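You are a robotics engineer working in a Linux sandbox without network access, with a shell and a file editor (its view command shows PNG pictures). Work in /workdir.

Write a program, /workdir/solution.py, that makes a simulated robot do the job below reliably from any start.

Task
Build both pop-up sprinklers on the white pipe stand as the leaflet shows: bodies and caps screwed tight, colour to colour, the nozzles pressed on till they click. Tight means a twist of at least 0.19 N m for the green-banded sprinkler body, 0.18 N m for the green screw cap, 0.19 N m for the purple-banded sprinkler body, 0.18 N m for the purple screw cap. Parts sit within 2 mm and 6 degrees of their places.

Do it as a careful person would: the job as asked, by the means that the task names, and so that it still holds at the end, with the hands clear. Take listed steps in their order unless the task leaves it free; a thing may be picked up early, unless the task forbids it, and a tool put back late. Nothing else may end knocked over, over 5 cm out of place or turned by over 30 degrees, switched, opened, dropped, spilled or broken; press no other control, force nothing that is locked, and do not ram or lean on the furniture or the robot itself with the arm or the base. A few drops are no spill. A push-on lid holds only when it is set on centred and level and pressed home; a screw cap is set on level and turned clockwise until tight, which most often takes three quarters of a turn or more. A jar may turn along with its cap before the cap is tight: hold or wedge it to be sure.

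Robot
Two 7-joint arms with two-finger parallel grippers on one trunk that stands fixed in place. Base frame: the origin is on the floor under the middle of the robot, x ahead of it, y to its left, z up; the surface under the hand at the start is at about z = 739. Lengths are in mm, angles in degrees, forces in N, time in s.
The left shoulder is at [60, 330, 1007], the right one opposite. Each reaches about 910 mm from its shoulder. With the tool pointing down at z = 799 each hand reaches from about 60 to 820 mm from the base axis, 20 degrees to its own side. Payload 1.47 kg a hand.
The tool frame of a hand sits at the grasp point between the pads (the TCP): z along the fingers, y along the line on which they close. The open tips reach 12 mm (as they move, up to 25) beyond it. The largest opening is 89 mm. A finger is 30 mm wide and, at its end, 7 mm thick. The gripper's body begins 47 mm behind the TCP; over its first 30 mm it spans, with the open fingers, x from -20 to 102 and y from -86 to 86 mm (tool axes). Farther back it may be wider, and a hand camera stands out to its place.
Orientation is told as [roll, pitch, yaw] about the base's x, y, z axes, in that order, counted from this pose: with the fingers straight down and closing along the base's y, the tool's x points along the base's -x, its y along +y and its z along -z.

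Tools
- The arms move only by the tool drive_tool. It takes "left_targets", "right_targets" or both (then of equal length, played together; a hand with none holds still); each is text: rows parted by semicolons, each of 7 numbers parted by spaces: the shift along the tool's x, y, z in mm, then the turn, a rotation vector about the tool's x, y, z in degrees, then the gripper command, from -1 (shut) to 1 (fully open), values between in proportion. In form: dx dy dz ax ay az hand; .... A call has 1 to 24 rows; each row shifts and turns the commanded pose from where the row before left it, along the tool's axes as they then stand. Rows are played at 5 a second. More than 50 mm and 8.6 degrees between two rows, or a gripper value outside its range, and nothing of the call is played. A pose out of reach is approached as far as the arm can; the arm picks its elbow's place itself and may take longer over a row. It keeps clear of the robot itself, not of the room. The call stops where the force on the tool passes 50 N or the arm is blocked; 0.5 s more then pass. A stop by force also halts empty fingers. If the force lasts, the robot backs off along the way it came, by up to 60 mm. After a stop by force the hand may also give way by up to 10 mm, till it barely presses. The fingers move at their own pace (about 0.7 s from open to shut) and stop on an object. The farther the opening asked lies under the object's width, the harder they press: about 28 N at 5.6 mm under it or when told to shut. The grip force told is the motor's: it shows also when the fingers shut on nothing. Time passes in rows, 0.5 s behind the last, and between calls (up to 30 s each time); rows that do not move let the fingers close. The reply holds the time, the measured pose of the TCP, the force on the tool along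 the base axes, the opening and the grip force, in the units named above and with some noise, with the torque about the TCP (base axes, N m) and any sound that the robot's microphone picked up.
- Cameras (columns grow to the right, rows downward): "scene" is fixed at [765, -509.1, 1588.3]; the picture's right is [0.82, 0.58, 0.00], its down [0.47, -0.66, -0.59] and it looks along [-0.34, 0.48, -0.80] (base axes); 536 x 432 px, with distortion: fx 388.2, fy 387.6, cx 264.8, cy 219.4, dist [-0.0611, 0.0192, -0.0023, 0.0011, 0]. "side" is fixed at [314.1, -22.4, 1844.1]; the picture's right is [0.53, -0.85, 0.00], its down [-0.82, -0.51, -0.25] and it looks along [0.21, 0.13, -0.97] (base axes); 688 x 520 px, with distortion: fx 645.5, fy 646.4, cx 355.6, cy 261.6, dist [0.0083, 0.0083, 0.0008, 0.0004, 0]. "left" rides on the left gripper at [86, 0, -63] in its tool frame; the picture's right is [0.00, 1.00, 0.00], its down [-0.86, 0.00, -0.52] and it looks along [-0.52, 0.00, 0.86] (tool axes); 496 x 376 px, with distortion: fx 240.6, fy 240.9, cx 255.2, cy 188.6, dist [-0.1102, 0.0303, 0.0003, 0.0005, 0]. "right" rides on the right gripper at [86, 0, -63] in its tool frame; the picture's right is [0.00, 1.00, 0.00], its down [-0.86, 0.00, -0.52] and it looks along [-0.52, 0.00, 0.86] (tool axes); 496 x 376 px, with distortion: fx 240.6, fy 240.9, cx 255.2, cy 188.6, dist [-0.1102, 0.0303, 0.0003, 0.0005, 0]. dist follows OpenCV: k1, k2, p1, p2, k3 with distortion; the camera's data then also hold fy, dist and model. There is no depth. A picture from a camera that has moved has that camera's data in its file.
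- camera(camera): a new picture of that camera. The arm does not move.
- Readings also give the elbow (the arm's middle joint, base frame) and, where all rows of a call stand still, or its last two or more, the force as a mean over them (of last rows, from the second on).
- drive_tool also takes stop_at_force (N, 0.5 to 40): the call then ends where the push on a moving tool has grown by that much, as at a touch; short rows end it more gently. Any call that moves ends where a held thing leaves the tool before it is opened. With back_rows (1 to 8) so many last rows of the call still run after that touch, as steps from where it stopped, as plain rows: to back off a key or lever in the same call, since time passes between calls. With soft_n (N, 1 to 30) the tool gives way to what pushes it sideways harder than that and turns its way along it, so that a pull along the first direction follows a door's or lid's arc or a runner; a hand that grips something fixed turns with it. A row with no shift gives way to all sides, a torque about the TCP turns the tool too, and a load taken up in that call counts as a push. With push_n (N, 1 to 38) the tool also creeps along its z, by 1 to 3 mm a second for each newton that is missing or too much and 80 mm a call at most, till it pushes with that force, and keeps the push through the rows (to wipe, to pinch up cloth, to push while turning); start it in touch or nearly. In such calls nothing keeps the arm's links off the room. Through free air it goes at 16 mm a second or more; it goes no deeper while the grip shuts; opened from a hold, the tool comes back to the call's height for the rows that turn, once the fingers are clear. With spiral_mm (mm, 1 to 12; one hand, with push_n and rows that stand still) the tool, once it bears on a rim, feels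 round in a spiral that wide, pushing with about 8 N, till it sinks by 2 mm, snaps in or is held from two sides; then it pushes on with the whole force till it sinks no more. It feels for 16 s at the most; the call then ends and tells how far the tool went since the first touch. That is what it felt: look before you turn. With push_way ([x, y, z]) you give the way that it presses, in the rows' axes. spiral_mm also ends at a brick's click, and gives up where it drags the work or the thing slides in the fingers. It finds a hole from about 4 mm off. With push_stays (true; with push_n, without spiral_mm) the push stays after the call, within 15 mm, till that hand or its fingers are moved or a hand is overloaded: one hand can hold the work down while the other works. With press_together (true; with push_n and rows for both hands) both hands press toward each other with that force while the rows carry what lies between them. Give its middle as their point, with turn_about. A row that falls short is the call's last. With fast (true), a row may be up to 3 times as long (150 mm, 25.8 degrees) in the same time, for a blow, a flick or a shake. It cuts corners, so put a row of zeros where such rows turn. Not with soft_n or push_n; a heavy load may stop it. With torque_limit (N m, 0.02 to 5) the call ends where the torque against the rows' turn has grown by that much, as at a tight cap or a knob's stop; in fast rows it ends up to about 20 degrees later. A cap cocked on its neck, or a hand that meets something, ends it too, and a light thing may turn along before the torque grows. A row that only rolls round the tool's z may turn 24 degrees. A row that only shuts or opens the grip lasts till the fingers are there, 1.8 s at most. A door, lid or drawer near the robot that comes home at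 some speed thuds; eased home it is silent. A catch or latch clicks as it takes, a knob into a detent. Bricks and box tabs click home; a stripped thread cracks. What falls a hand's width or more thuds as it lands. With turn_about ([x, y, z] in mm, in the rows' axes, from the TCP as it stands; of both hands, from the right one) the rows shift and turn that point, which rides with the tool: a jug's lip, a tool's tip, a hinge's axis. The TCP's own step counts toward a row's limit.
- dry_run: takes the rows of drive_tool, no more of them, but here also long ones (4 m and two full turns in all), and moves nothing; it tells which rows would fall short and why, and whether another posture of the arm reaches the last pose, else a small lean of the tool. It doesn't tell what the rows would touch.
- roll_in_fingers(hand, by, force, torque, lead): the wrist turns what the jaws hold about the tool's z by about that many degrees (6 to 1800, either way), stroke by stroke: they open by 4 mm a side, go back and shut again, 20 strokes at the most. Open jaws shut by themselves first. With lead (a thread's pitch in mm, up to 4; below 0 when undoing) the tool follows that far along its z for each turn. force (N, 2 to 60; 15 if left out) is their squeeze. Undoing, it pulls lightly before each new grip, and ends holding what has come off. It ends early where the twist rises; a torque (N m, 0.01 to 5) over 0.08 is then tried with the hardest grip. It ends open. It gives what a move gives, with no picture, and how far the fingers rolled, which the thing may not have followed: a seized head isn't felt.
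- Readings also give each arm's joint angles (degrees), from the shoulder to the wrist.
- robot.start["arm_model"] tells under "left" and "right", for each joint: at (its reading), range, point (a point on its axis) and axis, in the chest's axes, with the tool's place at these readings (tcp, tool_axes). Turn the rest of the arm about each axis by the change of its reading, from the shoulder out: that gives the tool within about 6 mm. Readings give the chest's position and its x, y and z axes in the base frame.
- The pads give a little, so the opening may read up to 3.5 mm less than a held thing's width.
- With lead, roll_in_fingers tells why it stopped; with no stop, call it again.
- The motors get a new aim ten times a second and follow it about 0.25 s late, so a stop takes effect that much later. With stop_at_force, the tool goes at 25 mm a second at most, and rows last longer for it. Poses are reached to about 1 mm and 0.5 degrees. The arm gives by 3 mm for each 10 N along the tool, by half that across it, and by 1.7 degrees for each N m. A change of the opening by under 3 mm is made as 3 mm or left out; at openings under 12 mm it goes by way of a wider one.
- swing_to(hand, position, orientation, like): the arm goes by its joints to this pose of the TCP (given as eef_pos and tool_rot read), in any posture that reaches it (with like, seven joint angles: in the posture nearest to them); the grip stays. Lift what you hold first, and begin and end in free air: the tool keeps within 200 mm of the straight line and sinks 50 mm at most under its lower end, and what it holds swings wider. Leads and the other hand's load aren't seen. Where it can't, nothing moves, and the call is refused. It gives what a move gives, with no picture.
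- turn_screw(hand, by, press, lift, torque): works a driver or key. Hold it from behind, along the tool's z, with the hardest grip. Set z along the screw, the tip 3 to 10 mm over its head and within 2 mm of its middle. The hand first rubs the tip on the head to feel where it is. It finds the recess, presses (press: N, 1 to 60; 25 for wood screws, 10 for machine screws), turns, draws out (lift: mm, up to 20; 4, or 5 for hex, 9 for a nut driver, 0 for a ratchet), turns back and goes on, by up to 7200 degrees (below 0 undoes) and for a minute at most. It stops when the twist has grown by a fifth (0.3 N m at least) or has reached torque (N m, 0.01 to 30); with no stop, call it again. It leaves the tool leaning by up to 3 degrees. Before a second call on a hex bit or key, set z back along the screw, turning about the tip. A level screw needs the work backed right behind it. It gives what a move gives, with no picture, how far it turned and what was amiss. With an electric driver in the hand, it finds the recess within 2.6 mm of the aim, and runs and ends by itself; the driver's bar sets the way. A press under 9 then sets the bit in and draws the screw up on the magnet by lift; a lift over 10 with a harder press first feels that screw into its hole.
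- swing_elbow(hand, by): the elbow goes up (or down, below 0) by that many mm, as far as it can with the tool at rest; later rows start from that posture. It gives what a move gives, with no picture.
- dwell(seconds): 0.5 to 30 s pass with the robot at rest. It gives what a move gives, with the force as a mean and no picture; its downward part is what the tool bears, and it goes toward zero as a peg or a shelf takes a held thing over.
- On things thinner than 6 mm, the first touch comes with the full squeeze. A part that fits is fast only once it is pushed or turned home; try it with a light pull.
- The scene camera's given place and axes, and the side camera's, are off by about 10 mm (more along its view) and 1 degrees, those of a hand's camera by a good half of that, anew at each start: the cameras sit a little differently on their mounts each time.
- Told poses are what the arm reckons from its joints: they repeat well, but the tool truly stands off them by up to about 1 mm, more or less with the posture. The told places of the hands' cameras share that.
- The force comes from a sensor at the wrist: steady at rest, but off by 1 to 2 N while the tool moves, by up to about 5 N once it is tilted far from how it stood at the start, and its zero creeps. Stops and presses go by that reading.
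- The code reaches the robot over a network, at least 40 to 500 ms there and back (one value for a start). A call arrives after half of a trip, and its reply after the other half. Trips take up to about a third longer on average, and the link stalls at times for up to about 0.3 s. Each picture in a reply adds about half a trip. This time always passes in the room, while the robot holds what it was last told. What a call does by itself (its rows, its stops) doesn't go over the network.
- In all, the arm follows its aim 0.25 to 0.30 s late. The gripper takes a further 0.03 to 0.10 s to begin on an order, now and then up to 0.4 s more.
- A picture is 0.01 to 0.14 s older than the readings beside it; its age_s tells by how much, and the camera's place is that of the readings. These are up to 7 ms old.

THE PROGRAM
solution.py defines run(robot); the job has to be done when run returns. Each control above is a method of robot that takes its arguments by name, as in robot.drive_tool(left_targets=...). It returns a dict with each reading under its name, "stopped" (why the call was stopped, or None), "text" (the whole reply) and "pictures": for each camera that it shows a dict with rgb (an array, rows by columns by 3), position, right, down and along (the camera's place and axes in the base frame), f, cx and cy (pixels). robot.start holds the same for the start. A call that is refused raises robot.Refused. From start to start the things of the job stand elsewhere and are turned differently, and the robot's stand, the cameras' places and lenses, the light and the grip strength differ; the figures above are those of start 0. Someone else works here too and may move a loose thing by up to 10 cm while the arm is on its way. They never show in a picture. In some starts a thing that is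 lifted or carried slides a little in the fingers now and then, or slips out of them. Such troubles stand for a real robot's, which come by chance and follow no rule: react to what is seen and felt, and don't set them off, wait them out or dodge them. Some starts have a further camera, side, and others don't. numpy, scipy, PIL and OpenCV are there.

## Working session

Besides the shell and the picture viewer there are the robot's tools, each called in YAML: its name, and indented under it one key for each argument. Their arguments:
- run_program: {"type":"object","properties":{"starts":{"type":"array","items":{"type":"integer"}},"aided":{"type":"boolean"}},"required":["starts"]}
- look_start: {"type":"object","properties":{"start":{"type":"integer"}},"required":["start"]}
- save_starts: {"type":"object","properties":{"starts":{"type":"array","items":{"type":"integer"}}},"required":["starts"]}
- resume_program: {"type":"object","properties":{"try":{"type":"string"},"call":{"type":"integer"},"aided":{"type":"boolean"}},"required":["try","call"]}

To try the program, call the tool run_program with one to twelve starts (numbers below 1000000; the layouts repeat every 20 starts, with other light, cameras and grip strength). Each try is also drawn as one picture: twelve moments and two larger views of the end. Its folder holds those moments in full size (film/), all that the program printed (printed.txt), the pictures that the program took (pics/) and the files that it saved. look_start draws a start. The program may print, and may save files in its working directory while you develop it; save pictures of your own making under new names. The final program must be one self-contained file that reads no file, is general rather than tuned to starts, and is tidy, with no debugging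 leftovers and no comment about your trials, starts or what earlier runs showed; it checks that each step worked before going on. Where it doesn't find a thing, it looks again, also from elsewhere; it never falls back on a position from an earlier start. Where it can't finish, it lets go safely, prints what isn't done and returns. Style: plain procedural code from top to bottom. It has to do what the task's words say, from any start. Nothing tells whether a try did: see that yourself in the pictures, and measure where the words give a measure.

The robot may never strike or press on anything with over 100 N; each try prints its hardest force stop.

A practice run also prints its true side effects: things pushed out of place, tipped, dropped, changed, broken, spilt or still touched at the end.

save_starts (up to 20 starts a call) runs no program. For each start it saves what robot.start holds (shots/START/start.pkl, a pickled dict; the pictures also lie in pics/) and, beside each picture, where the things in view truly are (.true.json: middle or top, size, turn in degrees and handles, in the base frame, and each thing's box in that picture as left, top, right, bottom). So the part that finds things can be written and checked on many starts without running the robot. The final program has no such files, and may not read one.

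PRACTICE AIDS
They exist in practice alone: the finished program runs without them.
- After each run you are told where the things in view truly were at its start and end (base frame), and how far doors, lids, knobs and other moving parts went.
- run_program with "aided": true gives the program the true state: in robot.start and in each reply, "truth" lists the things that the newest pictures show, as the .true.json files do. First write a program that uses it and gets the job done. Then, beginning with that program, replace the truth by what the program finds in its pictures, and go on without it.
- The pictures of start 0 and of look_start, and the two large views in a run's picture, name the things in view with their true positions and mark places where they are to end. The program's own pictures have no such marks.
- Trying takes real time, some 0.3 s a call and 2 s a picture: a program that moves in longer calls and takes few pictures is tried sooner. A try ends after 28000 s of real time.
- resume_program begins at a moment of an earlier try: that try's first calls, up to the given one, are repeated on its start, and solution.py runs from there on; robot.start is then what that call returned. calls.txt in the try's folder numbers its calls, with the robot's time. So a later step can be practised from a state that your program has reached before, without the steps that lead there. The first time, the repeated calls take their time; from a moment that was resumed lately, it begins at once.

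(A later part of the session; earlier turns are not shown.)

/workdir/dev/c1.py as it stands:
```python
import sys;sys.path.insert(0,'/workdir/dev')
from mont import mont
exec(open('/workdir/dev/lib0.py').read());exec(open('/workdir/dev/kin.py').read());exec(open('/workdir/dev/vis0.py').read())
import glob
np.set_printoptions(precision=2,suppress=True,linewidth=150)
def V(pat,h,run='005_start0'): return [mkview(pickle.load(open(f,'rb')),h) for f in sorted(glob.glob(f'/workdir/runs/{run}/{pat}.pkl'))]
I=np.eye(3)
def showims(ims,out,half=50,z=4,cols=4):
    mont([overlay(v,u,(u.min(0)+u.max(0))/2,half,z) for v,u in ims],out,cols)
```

run_program:
  starts: [28,29,30,31,32,33,34,35,36,37,38,39]
  aided: true

```text
start 28: the program ran to its end; ended at 71 s after 40 calls; force stops 0; side effects: none; picture: runs/015_start28/film.png
truly, at the start (base frame, mm): white pipe stand middle [458.0, 99.0, 757.0], turned -90.0 degrees; short riser stem middle [642.0, 138.0, 780.0], turned 82.0 degrees; short riser spring middle [400.0, 344.0, 760.0], turned -143.0 degrees; wiper seal middle [278.0, 324.0, 738.0], turned 5.0 degrees; nozzle filter middle [333.0, 196.0, 742.0], turned -118.0 degrees; tall riser stem middle [278.0, 104.0, 798.0], turned -175.0 degrees; tall riser spring middle [379.0, -273.0, 790.0], turned -95.0 degrees; wiper seal middle [509.0, -137.0, 738.0], turned -145.0 degrees; nozzle filter middle [282.0, -376.0, 742.0], turned -114.0 degrees; green-banded sprinkler body middle [478.0, 477.0, 749.0], turned 172.0 degrees; green screw cap middle [463.0, 395.0, 740.0], turned 130.0 degrees; yellow spray nozzle middle [277.0, 151.0, 739.0], turned -170.0 degrees; purple-banded sprinkler body middle [560.0, -325.0, 749.0], turned -83.0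 degrees; purple screw cap middle [424.0, -87.0, 740.0], turned -111.0 degrees; red spray nozzle middle [324.0, 91.0, 739.0], turned -26.0 degrees; wooden parts holder middle [381.0, -243.0, 750.0], turned -95.0 degrees
truly, at the end (base frame, mm): white pipe stand middle [458.0, 99.0, 757.0], turned -90.0 degrees; short riser stem middle [642.0, 138.0, 780.0], turned 82.0 degrees; short riser spring middle [400.0, 344.0, 760.0], turned -143.0 degrees; wiper seal middle [278.0, 324.0, 738.0], turned 5.0 degrees; nozzle filter middle [333.0, 196.0, 742.0], turned -118.0 degrees; tall riser stem middle [278.0, 104.0, 798.0], turned -175.0 degrees; tall riser spring middle [379.0, -273.0, 790.0], turned -95.0 degrees; wiper seal middle [509.0, -137.0, 738.0], turned -145.0 degrees; nozzle filter middle [282.0, -376.0, 742.0], turned -114.0 degrees; green-banded sprinkler body middle [478.0, 477.0, 749.0], turned 172.0 degrees; green screw cap middle [463.0, 395.0, 740.0], turned 130.0 degrees; yellow spray nozzle middle [277.0, 151.0, 739.0], turned -170.0 degrees; purple-banded sprinkler body middle [560.0, -325.0, 749.0], turned -83.0 degrees; purple screw cap middle [424.0, -87.0, 740.0], turned -111.0 degrees; red spray nozzle middle [324.0, 91.0, 739.0], turned -26.0 degrees; wooden parts holder middle [323.0, 427.0, 750.0], turned -89.0 degrees

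start 29: the program ran to its end; ended at 85 s after 43 calls; force stops 0; side effects: none; picture: runs/015_start29/film.png
truly, at the start (base frame, mm): white pipe stand middle [553.0, 222.0, 770.0], turned -81.0 degrees; short riser stem middle [411.0, 402.0, 793.0], turned -17.0 degrees; short riser spring middle [282.0, 417.0, 773.0], turned 149.0 degrees; wiper seal middle [494.0, 420.0, 750.0], turned -147.0 degrees; nozzle filter middle [318.0, 258.0, 754.0], turned 71.0 degrees; tall riser stem middle [611.0, 30.0, 810.0], turned -178.0 degrees; tall riser spring middle [482.0, -223.0, 803.0], turned -70.0 degrees; wiper seal middle [655.0, -32.0, 750.0], turned -170.0 degrees; nozzle filter middle [640.0, -62.0, 754.0], turned -178.0 degrees; green-banded sprinkler body middle [513.0, 554.0, 762.0], turned 49.0 degrees; green screw cap middle [391.0, 256.0, 752.0], turned 33.0 degrees; yellow spray nozzle middle [420.0, 497.0, 752.0], turned 30.0 degrees; purple-banded sprinkler body middle [649.0, -150.0, 762.0], turned 79.0 degrees; purple screw cap middle [761.0, -18.0, 752.0], turned 112.0 degrees; red spray nozzle middle [704.0, 161.0, 752.0], turned 5.0 degrees; wooden parts holder middle [472.0, -194.0, 762.0], turned -70.0 degrees
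truly, at the end (base frame, mm): white pipe stand middle [553.0, 222.0, 770.0], turned -81.0 degrees; short riser stem middle [411.0, 402.0, 793.0], turned -17.0 degrees; short riser spring middle [282.0, 417.0, 773.0], turned 149.0 degrees; wiper seal middle [494.0, 420.0, 750.0], turned -147.0 degrees; nozzle filter middle [318.0, 258.0, 754.0], turned 71.0 degrees; tall riser stem middle [611.0, 30.0, 810.0], turned -178.0 degrees; tall riser spring middle [482.0, -223.0, 803.0], turned -70.0 degrees; wiper seal middle [655.0, -32.0, 750.0], turned -170.0 degrees; nozzle filter middle [640.0, -62.0, 754.0], turned -178.0 degrees; green-banded sprinkler body middle [513.0, 554.0, 762.0], turned 49.0 degrees; green screw cap middle [391.0, 256.0, 752.0], turned 33.0 degrees; yellow spray nozzle middle [420.0, 497.0, 752.0], turned 30.0 degrees; purple-banded sprinkler body middle [649.0, -150.0, 762.0], turned 79.0 degrees; purple screw cap middle [761.0, -18.0, 752.0], turned 112.0 degrees; red spray nozzle middle [704.0, 161.0, 752.0], turned 5.0 degrees; wooden parts holder middle [343.0, 537.0, 762.0], turned -78.0 degrees

start 30: the program ran to its end; ended at 68 s after 42 calls; force stops 0; side effects: none; picture: runs/015_start30/film.png
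truly, at the start (base frame, mm): white pipe stand middle [576.0, 135.0, 772.0], turned -84.0 degrees; short riser stem middle [625.0, 370.0, 795.0], turned -155.0 degrees; short riser spring middle [680.0, 420.0, 775.0], turned -175.0 degrees; wiper seal middle [410.0, 186.0, 752.0], turned -172.0 degrees; nozzle filter middle [516.0, 557.0, 756.0], turned 52.0 degrees; tall riser stem middle [658.0, -186.0, 812.0], turned 138.0 degrees; tall riser spring middle [457.0, -311.0, 804.0], turned -112.0 degrees; wiper seal middle [713.0, -30.0, 752.0], turned 54.0 degrees; nozzle filter middle [754.0, -116.0, 756.0], turned -154.0 degrees; green-banded sprinkler body middle [489.0, 405.0, 764.0], turned -99.0 degrees; green screw cap middle [427.0, -2.0, 754.0], turned -72.0 degrees; yellow spray nozzle middle [451.0, 145.0, 754.0], turned -179.0 degrees; purple-banded sprinkler body middle [719.0, 122.0, 764.0], turned -101.0 degrees; purple screw cap middle [594.0, -259.0, 754.0], turned -114.0 degrees; red spray nozzle middle [427.0, 301.0, 754.0], turned 70.0 degrees; wooden parts holder middle [403.0, 478.0, 764.0], turned -84.0 degrees
truly, at the end (base frame, mm): white pipe stand middle [576.0, 135.0, 772.0], turned -84.0 degrees; short riser stem middle [625.0, 370.0, 795.0], turned -155.0 degrees; short riser spring middle [680.0, 420.0, 775.0], turned -175.0 degrees; wiper seal middle [410.0, 186.0, 752.0], turned -172.0 degrees; nozzle filter middle [516.0, 557.0, 756.0], turned 52.0 degrees; tall riser stem middle [658.0, -186.0, 812.0], turned 138.0 degrees; tall riser spring middle [457.0, -311.0, 804.0], turned -112.0 degrees; wiper seal middle [713.0, -30.0, 752.0], turned 54.0 degrees; nozzle filter middle [754.0, -116.0, 756.0], turned -154.0 degrees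; green-banded sprinkler body middle [489.0, 405.0, 764.0], turned -99.0 degrees; green screw cap middle [427.0, -2.0, 754.0], turned -72.0 degrees; yellow spray nozzle middle [451.0, 145.0, 754.0], turned -179.0 degrees; purple-banded sprinkler body middle [719.0, 122.0, 764.0], turned -101.0 degrees; purple screw cap middle [594.0, -259.0, 754.0], turned -114.0 degrees; red spray nozzle middle [427.0, 301.0, 754.0], turned 70.0 degrees; wooden parts holder middle [403.0, 478.0, 764.0], turned -84.0 degrees

start 31: the program ran to its end; ended at 70 s after 41 calls; force stops 0; side effects: none; picture: runs/015_start31/film.png
truly, at the start (base frame, mm): white pipe stand middle [415.0, 214.0, 758.0], turned 108.0 degrees; short riser stem middle [604.0, 191.0, 781.0], turned -14.0 degrees; short riser spring middle [468.0, 548.0, 762.0], turned 105.0 degrees; wiper seal middle [644.0, 333.0, 739.0], turned -42.0 degrees; nozzle filter middle [307.0, 362.0, 743.0], turned 110.0 degrees; tall riser stem middle [393.0, -24.0, 799.0], turned 121.0 degrees; tall riser spring middle [569.0, -104.0, 791.0], turned -53.0 degrees; wiper seal middle [718.0, 71.0, 739.0], turned -53.0 degrees; nozzle filter middle [667.0, -68.0, 743.0], turned -123.0 degrees; green-banded sprinkler body middle [577.0, 500.0, 751.0], turned -85.0 degrees; green screw cap middle [468.0, 471.0, 741.0], turned -72.0 degrees; yellow spray nozzle middle [612.0, 140.0, 740.0], turned -109.0 degrees; purple-banded sprinkler body middle [700.0, -246.0, 751.0], turned 22.0 degrees; purple screw cap middle [552.0, -272.0, 741.0], turned -80.0 degrees; red spray nozzle middle [547.0, -206.0, 740.0], turned -174.0 degrees; wooden parts holder middle [328.0, 491.0, 751.0], turned -78.0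 degrees
truly, at the end (base frame, mm): white pipe stand middle [415.0, 214.0, 758.0], turned 108.0 degrees; short riser stem middle [604.0, 191.0, 781.0], turned -14.0 degrees; short riser spring middle [468.0, 548.0, 762.0], turned 105.0 degrees; wiper seal middle [644.0, 333.0, 739.0], turned -42.0 degrees; nozzle filter middle [307.0, 362.0, 743.0], turned 110.0 degrees; tall riser stem middle [393.0, -24.0, 799.0], turned 121.0 degrees; tall riser spring middle [569.0, -104.0, 791.0], turned -53.0 degrees; wiper seal middle [718.0, 71.0, 739.0], turned -53.0 degrees; nozzle filter middle [667.0, -68.0, 743.0], turned -123.0 degrees; green-banded sprinkler body middle [577.0, 500.0, 751.0], turned -85.0 degrees; green screw cap middle [468.0, 471.0, 741.0], turned -72.0 degrees; yellow spray nozzle middle [612.0, 140.0, 740.0], turned -109.0 degrees; purple-banded sprinkler body middle [700.0, -246.0, 751.0], turned 22.0 degrees; purple screw cap middle [552.0, -272.0, 741.0], turned -80.0 degrees; red spray nozzle middle [547.0, -206.0, 740.0], turned -174.0 degrees; wooden parts holder middle [328.0, 491.0, 751.0], turned -78.0 degrees

start 32: the program ran to its end; ended at 79 s after 41 calls; force stops 0; side effects: none; picture: runs/015_start32/film.png
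truly, at the start (base frame, mm): white pipe stand middle [590.0, 82.0, 769.0], turned -52.0 degrees; short riser stem middle [400.0, 323.0, 792.0], turned 122.0 degrees; short riser spring middle [314.0, 260.0, 772.0], turned -11.0 degrees; wiper seal middle [547.0, 491.0, 749.0], turned 94.0 degrees; nozzle filter middle [518.0, 305.0, 753.0], turned -167.0 degrees; tall riser stem middle [568.0, -254.0, 809.0], turned -48.0 degrees; tall riser spring middle [507.0, -294.0, 802.0], turned -79.0 degrees; wiper seal middle [518.0, -143.0, 749.0], turned -44.0 degrees; nozzle filter middle [571.0, -206.0, 753.0], turned -112.0 degrees; green-banded sprinkler body middle [472.0, 370.0, 761.0], turned -164.0 degrees; green screw cap middle [469.0, 444.0, 751.0], turned -57.0 degrees; yellow spray nozzle middle [372.0, 133.0, 751.0], turned 98.0 degrees; purple-banded sprinkler body middle [843.0, -194.0, 761.0], turned -126.0 degrees; purple screw cap middle [389.0, -205.0, 751.0], turned 180.0 degrees; red spray nozzle middle [831.0, -95.0, 751.0], turned 44.0 degrees; wooden parts holder middle [501.0, -265.0, 761.0], turned -79.0 degrees
truly, at the end (base frame, mm): white pipe stand middle [590.0, 82.0, 769.0], turned -52.0 degrees; short riser stem middle [400.0, 323.0, 792.0], turned 122.0 degrees; short riser spring middle [314.0, 260.0, 772.0], turned -11.0 degrees; wiper seal middle [547.0, 491.0, 749.0], turned 94.0 degrees; nozzle filter middle [518.0, 305.0, 753.0], turned -167.0 degrees; tall riser stem middle [568.0, -254.0, 809.0], turned -48.0 degrees; tall riser spring middle [507.0, -294.0, 802.0], turned -79.0 degrees; wiper seal middle [518.0, -143.0, 749.0], turned -44.0 degrees; nozzle filter middle [571.0, -206.0, 753.0], turned -112.0 degrees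; green-banded sprinkler body middle [472.0, 370.0, 761.0], turned -164.0 degrees; green screw cap middle [469.0, 444.0, 751.0], turned -57.0 degrees; yellow spray nozzle middle [372.0, 133.0, 751.0], turned 98.0 degrees; purple-banded sprinkler body middle [843.0, -194.0, 761.0], turned -126.0 degrees; purple screw cap middle [389.0, -205.0, 751.0], turned 180.0 degrees; red spray nozzle middle [831.0, -95.0, 751.0], turned 44.0 degrees; wooden parts holder middle [375.0, 427.0, 761.0], turned -81.0 degrees

start 33: the program ran to its end; ended at 68 s after 40 calls; force stops 0; side effects: none; picture: runs/015_start33/film.png
truly, at the start (base frame, mm): white pipe stand middle [533.0, 21.0, 757.0], turned -84.0 degrees; short riser stem middle [281.0, 254.0, 780.0], turned 136.0 degrees; short riser spring middle [436.0, 188.0, 761.0], turned 111.0 degrees; wiper seal middle [361.0, 209.0, 738.0], turned 65.0 degrees; nozzle filter middle [382.0, 268.0, 742.0], turned 25.0 degrees; tall riser stem middle [321.0, 56.0, 798.0], turned -123.0 degrees; tall riser spring middle [418.0, -383.0, 790.0], turned -115.0 degrees; wiper seal middle [714.0, -39.0, 738.0], turned 1.0 degrees; nozzle filter middle [496.0, -440.0, 742.0], turned 173.0 degrees; green-banded sprinkler body middle [434.0, 338.0, 749.0], turned 97.0 degrees; green screw cap middle [646.0, 363.0, 740.0], turned 167.0 degrees; yellow spray nozzle middle [370.0, -13.0, 739.0], turned -175.0 degrees; purple-banded sprinkler body middle [618.0, -188.0, 749.0], turned -129.0 degrees; purple screw cap middle [626.0, -407.0, 740.0], turned -29.0 degrees; red spray nozzle middle [406.0, -125.0, 739.0], turned 74.0 degrees; wooden parts holder middle [431.0, -355.0, 750.0], turned -115.0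 degrees
truly, at the end (base frame, mm): white pipe stand middle [533.0, 21.0, 757.0], turned -84.0 degrees; short riser stem middle [281.0, 254.0, 780.0], turned 136.0 degrees; short riser spring middle [436.0, 188.0, 761.0], turned 111.0 degrees; wiper seal middle [361.0, 209.0, 738.0], turned 65.0 degrees; nozzle filter middle [382.0, 268.0, 742.0], turned 25.0 degrees; tall riser stem middle [321.0, 56.0, 798.0], turned -123.0 degrees; tall riser spring middle [418.0, -383.0, 790.0], turned -115.0 degrees; wiper seal middle [714.0, -39.0, 738.0], turned 1.0 degrees; nozzle filter middle [496.0, -440.0, 742.0], turned 173.0 degrees; green-banded sprinkler body middle [434.0, 338.0, 749.0], turned 97.0 degrees; green screw cap middle [646.0, 363.0, 740.0], turned 167.0 degrees; yellow spray nozzle middle [370.0, -13.0, 739.0], turned -175.0 degrees; purple-banded sprinkler body middle [618.0, -188.0, 749.0], turned -129.0 degrees; purple screw cap middle [626.0, -407.0, 740.0], turned -29.0 degrees; red spray nozzle middle [406.0, -125.0, 739.0], turned 74.0 degrees; wooden parts holder middle [431.0, -355.0, 750.0], turned -115.0 degrees

start 34: the program ran to its end; ended at 73 s after 47 calls; force stops 0; side effects: none; picture: runs/015_start34/film.png
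truly, at the start (base frame, mm): white pipe stand middle [573.0, 239.0, 769.0], turned -83.0 degrees; short riser stem middle [711.0, 277.0, 792.0], turned 54.0 degrees; short riser spring middle [514.0, 578.0, 772.0], turned -98.0 degrees; wiper seal middle [408.0, 229.0, 750.0], turned 52.0 degrees; nozzle filter middle [563.0, 437.0, 754.0], turned -47.0 degrees; tall riser stem middle [608.0, -170.0, 810.0], turned 13.0 degrees; tall riser spring middle [489.0, -168.0, 802.0], turned -68.0 degrees; wiper seal middle [452.0, -270.0, 750.0], turned -97.0 degrees; nozzle filter middle [382.0, 84.0, 754.0], turned -33.0 degrees; green-banded sprinkler body middle [543.0, 497.0, 761.0], turned 177.0 degrees; green screw cap middle [758.0, 153.0, 752.0], turned 24.0 degrees; yellow spray nozzle middle [412.0, 397.0, 751.0], turned -139.0 degrees; purple-banded sprinkler body middle [780.0, -144.0, 761.0], turned 44.0 degrees; purple screw cap middle [616.0, 42.0, 752.0], turned 61.0 degrees; red spray nozzle middle [769.0, 70.0, 751.0], turned 9.0 degrees; wooden parts holder middle [478.0, -140.0, 762.0], turned -68.0 degrees
truly, at the end (base frame, mm): white pipe stand middle [573.0, 239.0, 769.0], turned -83.0 degrees; short riser stem middle [711.0, 277.0, 792.0], turned 54.0 degrees; short riser spring middle [514.0, 578.0, 772.0], turned -98.0 degrees; wiper seal middle [408.0, 229.0, 750.0], turned 52.0 degrees; nozzle filter middle [563.0, 437.0, 754.0], turned -47.0 degrees; tall riser stem middle [608.0, -170.0, 810.0], turned 13.0 degrees; tall riser spring middle [489.0, -168.0, 802.0], turned -68.0 degrees; wiper seal middle [452.0, -270.0, 750.0], turned -97.0 degrees; nozzle filter middle [382.0, 84.0, 754.0], turned -33.0 degrees; green-banded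 sprinkler body middle [543.0, 497.0, 761.0], turned 177.0 degrees; green screw cap middle [758.0, 153.0, 752.0], turned 24.0 degrees; yellow spray nozzle middle [412.0, 397.0, 751.0], turned -139.0 degrees; purple-banded sprinkler body middle [780.0, -144.0, 761.0], turned 44.0 degrees; purple screw cap middle [616.0, 42.0, 752.0], turned 61.0 degrees; red spray nozzle middle [769.0, 70.0, 751.0], turned 9.0 degrees; wooden parts holder middle [430.0, 516.0, 762.0], turned -86.0 degrees

start 35: the program ran to its end; ended at 65 s after 41 calls; force stops 0; side effects: none; picture: runs/015_start35/film.png
truly, at the start (base frame, mm): white pipe stand middle [602.0, 141.0, 765.0], turned -99.0 degrees; short riser stem middle [780.0, 238.0, 788.0], turned -109.0 degrees; short riser spring middle [502.0, 526.0, 768.0], turned -48.0 degrees; wiper seal middle [623.0, 328.0, 746.0], turned -122.0 degrees; nozzle filter middle [556.0, 484.0, 750.0], turned -125.0 degrees; tall riser stem middle [408.0, -375.0, 806.0], turned -176.0 degrees; tall riser spring middle [346.0, -215.0, 798.0], turned -104.0 degrees; wiper seal middle [531.0, -147.0, 746.0], turned 39.0 degrees; nozzle filter middle [456.0, -147.0, 750.0], turned 37.0 degrees; green-banded sprinkler body middle [755.0, 319.0, 757.0], turned -161.0 degrees; green screw cap middle [750.0, 493.0, 748.0], turned 104.0 degrees; yellow spray nozzle middle [720.0, 417.0, 747.0], turned 27.0 degrees; purple-banded sprinkler body middle [522.0, -322.0, 757.0], turned 51.0 degrees; purple screw cap middle [747.0, -243.0, 748.0], turned -128.0 degrees; red spray nozzle middle [665.0, -128.0, 747.0], turned 97.0 degrees; wooden parts holder middle [353.0, -186.0, 758.0], turned -104.0 degrees
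truly, at the end (base frame, mm): white pipe stand middle [602.0, 141.0, 765.0], turned -99.0 degrees; short riser stem middle [780.0, 238.0, 788.0], turned -109.0 degrees; short riser spring middle [502.0, 526.0, 768.0], turned -48.0 degrees; wiper seal middle [623.0, 328.0, 746.0], turned -122.0 degrees; nozzle filter middle [556.0, 484.0, 750.0], turned -125.0 degrees; tall riser stem middle [408.0, -375.0, 806.0], turned -176.0 degrees; tall riser spring middle [346.0, -215.0, 798.0], turned -104.0 degrees; wiper seal middle [531.0, -147.0, 746.0], turned 39.0 degrees; nozzle filter middle [456.0, -147.0, 750.0], turned 37.0 degrees; green-banded sprinkler body middle [755.0, 319.0, 757.0], turned -161.0 degrees; green screw cap middle [750.0, 493.0, 748.0], turned 104.0 degrees; yellow spray nozzle middle [720.0, 417.0, 747.0], turned 27.0 degrees; purple-banded sprinkler body middle [522.0, -322.0, 757.0], turned 51.0 degrees; purple screw cap middle [747.0, -243.0, 748.0], turned -128.0 degrees; red spray nozzle middle [665.0, -128.0, 747.0], turned 97.0 degrees; wooden parts holder middle [548.0, 416.0, 758.0], turned -97.0 degrees

start 36: the program ran to its end; ended at 69 s after 40 calls; force stops 0; side effects: none; picture: runs/015_start36/film.png
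truly, at the start (base frame, mm): white pipe stand middle [440.0, -67.0, 760.0], turned 59.0 degrees; short riser stem middle [584.0, 199.0, 783.0], turned 1.0 degrees; short riser spring middle [524.0, 314.0, 764.0], turned -107.0 degrees; wiper seal middle [461.0, 140.0, 741.0], turned 157.0 degrees; nozzle filter middle [416.0, 335.0, 745.0], turned 174.0 degrees; tall riser stem middle [565.0, -358.0, 801.0], turned -152.0 degrees; tall riser spring middle [292.0, -384.0, 793.0], turned -97.0 degrees; wiper seal middle [382.0, -421.0, 741.0], turned -83.0 degrees; nozzle filter middle [251.0, -444.0, 745.0], turned 83.0 degrees; green-banded sprinkler body middle [379.0, 200.0, 752.0], turned -168.0 degrees; green screw cap middle [255.0, 159.0, 743.0], turned -79.0 degrees; yellow spray nozzle middle [574.0, 311.0, 742.0], turned -23.0 degrees; purple-banded sprinkler body middle [237.0, -153.0, 752.0], turned 100.0 degrees; purple screw cap middle [451.0, -494.0, 743.0], turned 119.0 degrees; red spray nozzle middle [628.0, -311.0, 742.0], turned -2.0 degrees; wooden parts holder middle [326.0, 303.0, 753.0], turned -92.0 degrees
truly, at the end (base frame, mm): white pipe stand middle [440.0, -67.0, 760.0], turned 59.0 degrees; short riser spring middle [524.0, 314.0, 764.0], turned -107.0 degrees; wiper seal middle [461.0, 140.0, 741.0], turned 157.0 degrees; nozzle filter middle [416.0, 335.0, 745.0], turned 174.0 degrees; tall riser stem middle [565.0, -358.0, 801.0], turned -152.0 degrees; tall riser spring middle [292.0, -384.0, 793.0], turned -97.0 degrees; wiper seal middle [382.0, -421.0, 741.0], turned -83.0 degrees; nozzle filter middle [251.0, -444.0, 745.0], turned 83.0 degrees; green-banded sprinkler body middle [379.0, 200.0, 752.0], turned -168.0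 degrees; green screw cap middle [255.0, 159.0, 743.0], turned -79.0 degrees; purple-banded sprinkler body middle [237.0, -153.0, 752.0], turned 100.0 degrees; purple screw cap middle [451.0, -494.0, 743.0], turned 119.0 degrees; red spray nozzle middle [628.0, -311.0, 742.0], turned -2.0 degrees; wooden parts holder middle [296.0, -355.0, 753.0], turned -97.0 degrees; wooden parts holder middle [326.0, 303.0, 753.0], turned -92.0 degrees

start 37: the program ran to its end; ended at 76 s after 41 calls; force stops 0; side effects: none; picture: runs/015_start37/film.png
truly, at the start (base frame, mm): white pipe stand middle [612.0, -108.0, 759.0], turned 80.0 degrees; short riser stem middle [797.0, 149.0, 782.0], turned 112.0 degrees; short riser spring middle [465.0, 268.0, 762.0], turned -44.0 degrees; wiper seal middle [438.0, 39.0, 740.0], turned 143.0 degrees; nozzle filter middle [735.0, 76.0, 744.0], turned 158.0 degrees; tall riser stem middle [423.0, -98.0, 800.0], turned 13.0 degrees; tall riser spring middle [406.0, -409.0, 792.0], turned -142.0 degrees; wiper seal middle [660.0, -309.0, 740.0], turned 82.0 degrees; nozzle filter middle [337.0, -474.0, 744.0], turned -43.0 degrees; green-banded sprinkler body middle [471.0, 217.0, 751.0], turned -139.0 degrees; green screw cap middle [623.0, 86.0, 742.0], turned 162.0 degrees; yellow spray nozzle middle [648.0, 151.0, 741.0], turned -21.0 degrees; purple-banded sprinkler body middle [675.0, -413.0, 751.0], turned 35.0 degrees; purple screw cap middle [385.0, -228.0, 742.0], turned -127.0 degrees; red spray nozzle middle [340.0, -122.0, 741.0], turned 23.0 degrees; wooden parts holder middle [430.0, -390.0, 752.0], turned -142.0 degrees
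truly, at the end (base frame, mm): white pipe stand middle [612.0, -108.0, 759.0], turned 80.0 degrees; short riser stem middle [797.0, 149.0, 782.0], turned 112.0 degrees; short riser spring middle [465.0, 268.0, 762.0], turned -44.0 degrees; wiper seal middle [438.0, 39.0, 740.0], turned 143.0 degrees; nozzle filter middle [735.0, 76.0, 744.0], turned 158.0 degrees; tall riser stem middle [423.0, -98.0, 800.0], turned 13.0 degrees; tall riser spring middle [406.0, -409.0, 792.0], turned -142.0 degrees; wiper seal middle [660.0, -309.0, 740.0], turned 82.0 degrees; nozzle filter middle [337.0, -474.0, 744.0], turned -43.0 degrees; green-banded sprinkler body middle [471.0, 217.0, 751.0], turned -139.0 degrees; green screw cap middle [623.0, 86.0, 742.0], turned 162.0 degrees; yellow spray nozzle middle [648.0, 151.0, 741.0], turned -21.0 degrees; purple-banded sprinkler body middle [675.0, -413.0, 751.0], turned 35.0 degrees; purple screw cap middle [385.0, -228.0, 742.0], turned -127.0 degrees; red spray nozzle middle [340.0, -122.0, 741.0], turned 23.0 degrees; wooden parts holder middle [430.0, -390.0, 752.0], turned -142.0 degrees

start 38: the program ran to its end; ended at 69 s after 40 calls; force stops 0; side effects: none; picture: runs/015_start38/film.png
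truly, at the start (base frame, mm): white pipe stand middle [676.0, 34.0, 768.0], turned -109.0 degrees; short riser stem middle [828.0, 253.0, 791.0], turned -82.0 degrees; short riser spring middle [605.0, 271.0, 772.0], turned 141.0 degrees; wiper seal middle [765.0, 322.0, 749.0], turned -40.0 degrees; nozzle filter middle [541.0, 463.0, 753.0], turned -102.0 degrees; tall riser stem middle [450.0, -418.0, 809.0], turned -6.0 degrees; tall riser spring middle [359.0, -370.0, 801.0], turned -91.0 degrees; wiper seal middle [521.0, -267.0, 749.0], turned -32.0 degrees; nozzle filter middle [644.0, -326.0, 753.0], turned -138.0 degrees; green-banded sprinkler body middle [466.0, 217.0, 761.0], turned -139.0 degrees; green screw cap middle [502.0, 92.0, 751.0], turned -18.0 degrees; yellow spray nozzle middle [491.0, 350.0, 750.0], turned 55.0 degrees; purple-banded sprinkler body middle [420.0, -199.0, 761.0], turned -150.0 degrees; purple screw cap middle [448.0, -16.0, 751.0], turned 176.0 degrees; red spray nozzle middle [536.0, -145.0, 750.0], turned 146.0 degrees; wooden parts holder middle [548.0, 335.0, 761.0], turned -104.0 degrees
truly, at the end (base frame, mm): white pipe stand middle [676.0, 34.0, 768.0], turned -109.0 degrees; short riser stem middle [828.0, 253.0, 791.0], turned -82.0 degrees; short riser spring middle [605.0, 271.0, 772.0], turned 141.0 degrees; wiper seal middle [765.0, 322.0, 749.0], turned -40.0 degrees; nozzle filter middle [541.0, 463.0, 753.0], turned -102.0 degrees; tall riser stem middle [450.0, -418.0, 809.0], turned -6.0 degrees; tall riser spring middle [359.0, -370.0, 801.0], turned -91.0 degrees; wiper seal middle [521.0, -267.0, 749.0], turned -32.0 degrees; nozzle filter middle [644.0, -326.0, 753.0], turned -138.0 degrees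; green-banded sprinkler body middle [466.0, 217.0, 761.0], turned -139.0 degrees; green screw cap middle [502.0, 92.0, 751.0], turned -18.0 degrees; yellow spray nozzle middle [491.0, 350.0, 750.0], turned 55.0 degrees; purple-banded sprinkler body middle [420.0, -199.0, 761.0], turned -150.0 degrees; purple screw cap middle [448.0, -16.0, 751.0], turned 176.0 degrees; red spray nozzle middle [536.0, -145.0, 750.0], turned 146.0 degrees; wooden parts holder middle [360.0, -340.0, 761.0], turned -91.0 degrees

start 39: the program ran to its end; ended at 78 s after 40 calls; force stops 0; side effects: none; picture: runs/015_start39/film.png
truly, at the start (base frame, mm): white pipe stand middle [460.0, 71.0, 762.0], turned -106.0 degrees; short riser stem middle [586.0, 510.0, 785.0], turned -118.0 degrees; short riser spring middle [371.0, 516.0, 766.0], turned 174.0 degrees; wiper seal middle [614.0, -3.0, 743.0], turned -9.0 degrees; nozzle filter middle [531.0, 315.0, 747.0], turned 67.0 degrees; tall riser stem middle [685.0, 15.0, 803.0], turned -140.0 degrees; tall riser spring middle [327.0, -318.0, 795.0], turned -63.0 degrees; wiper seal middle [615.0, -314.0, 743.0], turned 56.0 degrees; nozzle filter middle [565.0, -268.0, 747.0], turned 118.0 degrees; green-banded sprinkler body middle [631.0, 287.0, 754.0], turned 143.0 degrees; green screw cap middle [393.0, 321.0, 745.0], turned -60.0 degrees; yellow spray nozzle middle [575.0, 439.0, 744.0], turned 137.0 degrees; purple-banded sprinkler body middle [629.0, -120.0, 754.0], turned 28.0 degrees; purple screw cap middle [477.0, -185.0, 745.0], turned 51.0 degrees; red spray nozzle middle [392.0, -97.0, 744.0], turned -68.0 degrees; wooden parts holder middle [313.0, -291.0, 755.0], turned -63.0 degrees
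truly, at the end (base frame, mm): white pipe stand middle [460.0, 71.0, 762.0], turned -106.0 degrees; short riser stem middle [586.0, 510.0, 785.0], turned -118.0 degrees; short riser spring middle [371.0, 516.0, 766.0], turned 174.0 degrees; wiper seal middle [614.0, -3.0, 743.0], turned -9.0 degrees; nozzle filter middle [531.0, 315.0, 747.0], turned 67.0 degrees; tall riser stem middle [685.0, 15.0, 803.0], turned -140.0 degrees; tall riser spring middle [327.0, -318.0, 795.0], turned -63.0 degrees; wiper seal middle [615.0, -314.0, 743.0], turned 56.0 degrees; nozzle filter middle [565.0, -268.0, 747.0], turned 118.0 degrees; green-banded sprinkler body middle [631.0, 287.0, 754.0], turned 143.0 degrees; green screw cap middle [393.0, 321.0, 745.0], turned -60.0 degrees; yellow spray nozzle middle [575.0, 439.0, 744.0], turned 137.0 degrees; purple-banded sprinkler body middle [629.0, -120.0, 754.0], turned 28.0 degrees; purple screw cap middle [477.0, -185.0, 745.0], turned 51.0 degrees; red spray nozzle middle [392.0, -97.0, 744.0], turned -68.0 degrees; wooden parts holder middle [438.0, 456.0, 755.0], turned -99.0 degrees
```

View /workdir/v/a.png

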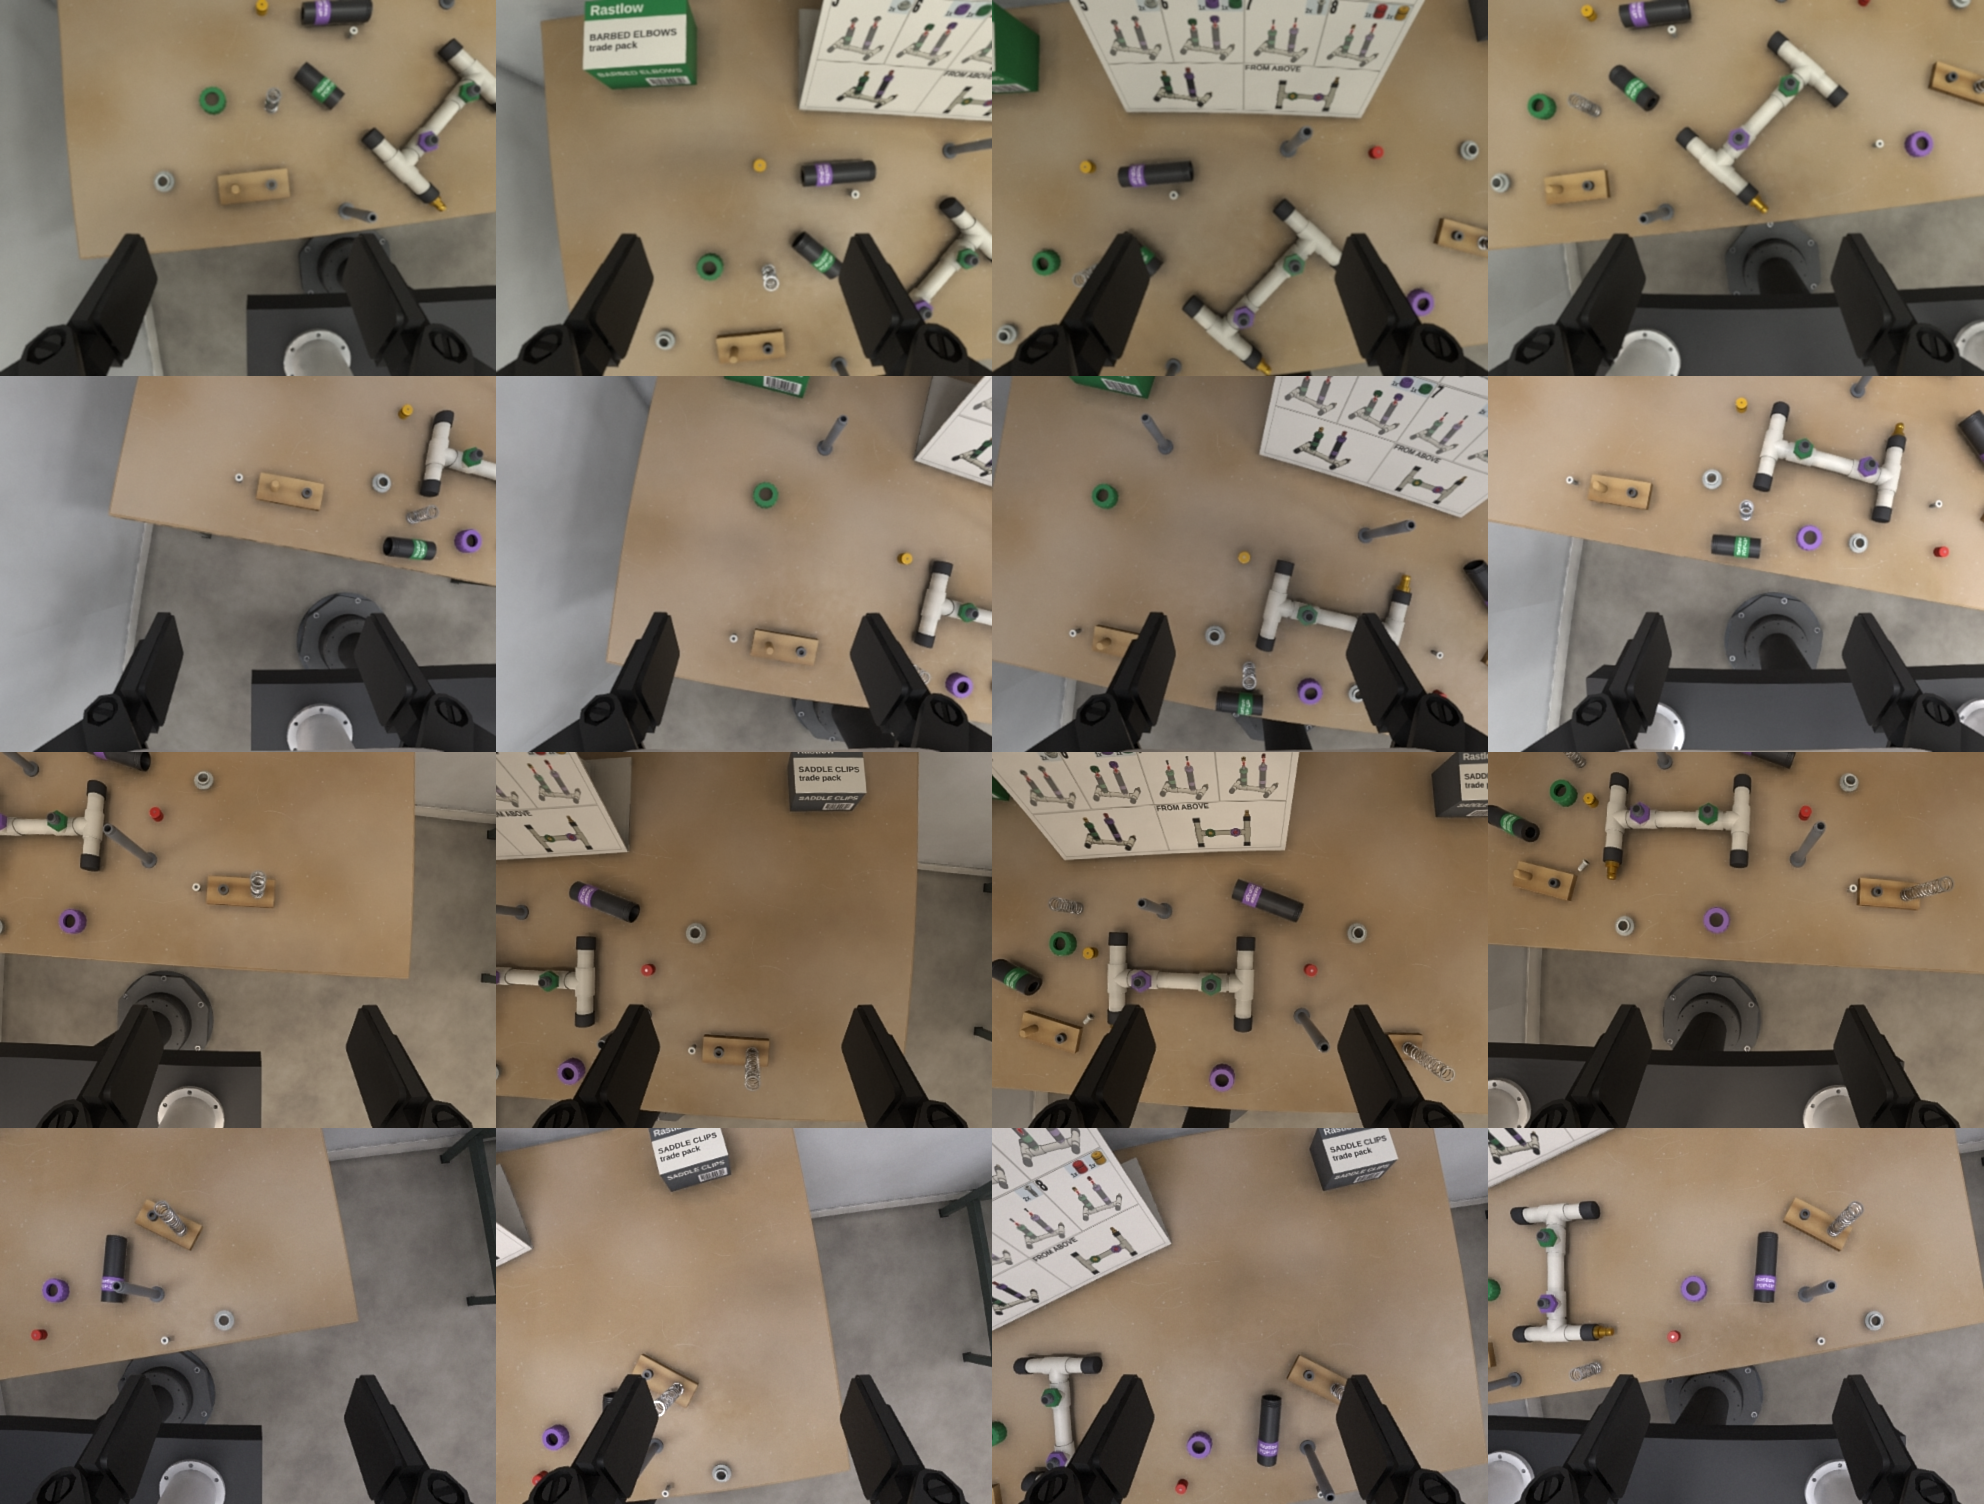

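```bash
cd /workdir; ls src; ls runs/015_start39; cat runs/015_start*/log.txt | grep -c FELL; cat dev/f2.py | head -50
```

```text
a_head.py
c_motion.py
calls.txt
film
film.png
fing_left.pkl
fing_right.pkl
log.txt
pics
printed.txt
solution.py
st_left0.pkl
st_left1.pkl
st_left2.pkl
st_right0.pkl
st_right1.pkl
st_right2.pkl
sv_left0.pkl
sv_left1.pkl
sv_left2.pkl
sv_left3.pkl
sv_right0.pkl
sv_right1.pkl
sv_right2.pkl
sv_right3.pkl
truth.pkl
3
exec(open('/workdir/dev/c1.py').read());exec(open('/workdir/dev/man0.py').read())
par=pickle.load(open('/workdir/dev/par2.pkl','rb'))
def fpts(v,d):
    w=v['w'];X=[];T=[]
    segs=[((13,2.5,d[0]),(13,6,d[0]),5),((d[7],d[1],-4),(d[7],d[1],-14),8),((9,d[2],d[3]),(-9,d[2],d[3]),10),((d[4],d[2],-7),(d[4],d[2],-28),14)]
    if w<55: segs+=[((7,8.8,d[5]),(7,11.5,d[5]),3),((d[8],d[6],-18),(d[8],d[6],-33),10)]
    for s in(1,-1):
        for a,b,n in segs: X.append((np.linspace(a,b,n)+[0,w/2,tipz(w)])*[1,s,1]); T.append(np.tile((np.array(b)-a)*[1,s,1]*.01,(n,1)))
    return np.vstack(X)@v['tR'].T+v['tp'],np.vstack(T)@v['tR'].T
def fit(vs,get,x0,prior):
    x=np.array(x0,float)
    for reach in(12,12,8,6,4,3,2,2):
        cor=[]
        for v in vs:
            c,d=get(v,x);X,T=fpts(v,d);u=proj(v,c,X);t=proj(v,c,X+T)-u;n=np.c_[t[:,1],-t[:,0]]/np.linalg.norm(t,axis=1)[:,None]
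            off,g=edges(v,u,n,reach); cor.append((u+off[:,None]*n,n,(g>8)&(u[:,1]<372)))
        def res(x):
            return np.concatenate([((proj(v,get(v,x)[0],fpts(v,get(v,x)[1])[0])-q)*n).sum(1)*ok for v,(q,n,ok) in zip(vs,cor)]+[(x-x0)/prior])
        r=least_squares(res,x,loss='cauchy',f_scale=reach/4);x=r.x
    return x,np.sqrt((r.fun**2).mean()),np.sqrt(np.diag(np.linalg.inv(r.jac.T@r.jac)))*.3
VS={h:[v for v in V(f'fing_{h}_*',h) if v['w']>5] for h in('left','right')}
C={'left':par['L'],'right':par['R']}
d0=np.array([-.5,7,0,-1.5,-14,-14,13,15,7.])
D={}
for k,vs in (('left',VS['left']),('right',VS['right']),('both',VS['left']+VS['right'])):
    D[k],e,_=fit(vs,lambda v,x:(C[v['h']],x),d0,50);print(k,D[k],e)
for h,o in(('left','right'),('right','left')):
    print(h,C[h])
    for sel in ([88],[88,20],[88,50,20],[88,70,50,34,20]):
        vs=[v for v in VS[h] if int(v['w']) in sel]
        x,e,s=fit(vs,lambda v,x:(x,D[o]),np.zeros(6),np.array([10,10,20,1,1,1]))
        v=vs[0];X=np.array([[0,0,20],[0,0,60],[0,0,150],[-100,0,300]])@v['tR'].T+v['tp']
        print('  ',sel,x,round(e,2),s,'px',(proj(v,x,X)-proj(v,C[h],X)).ravel())
```

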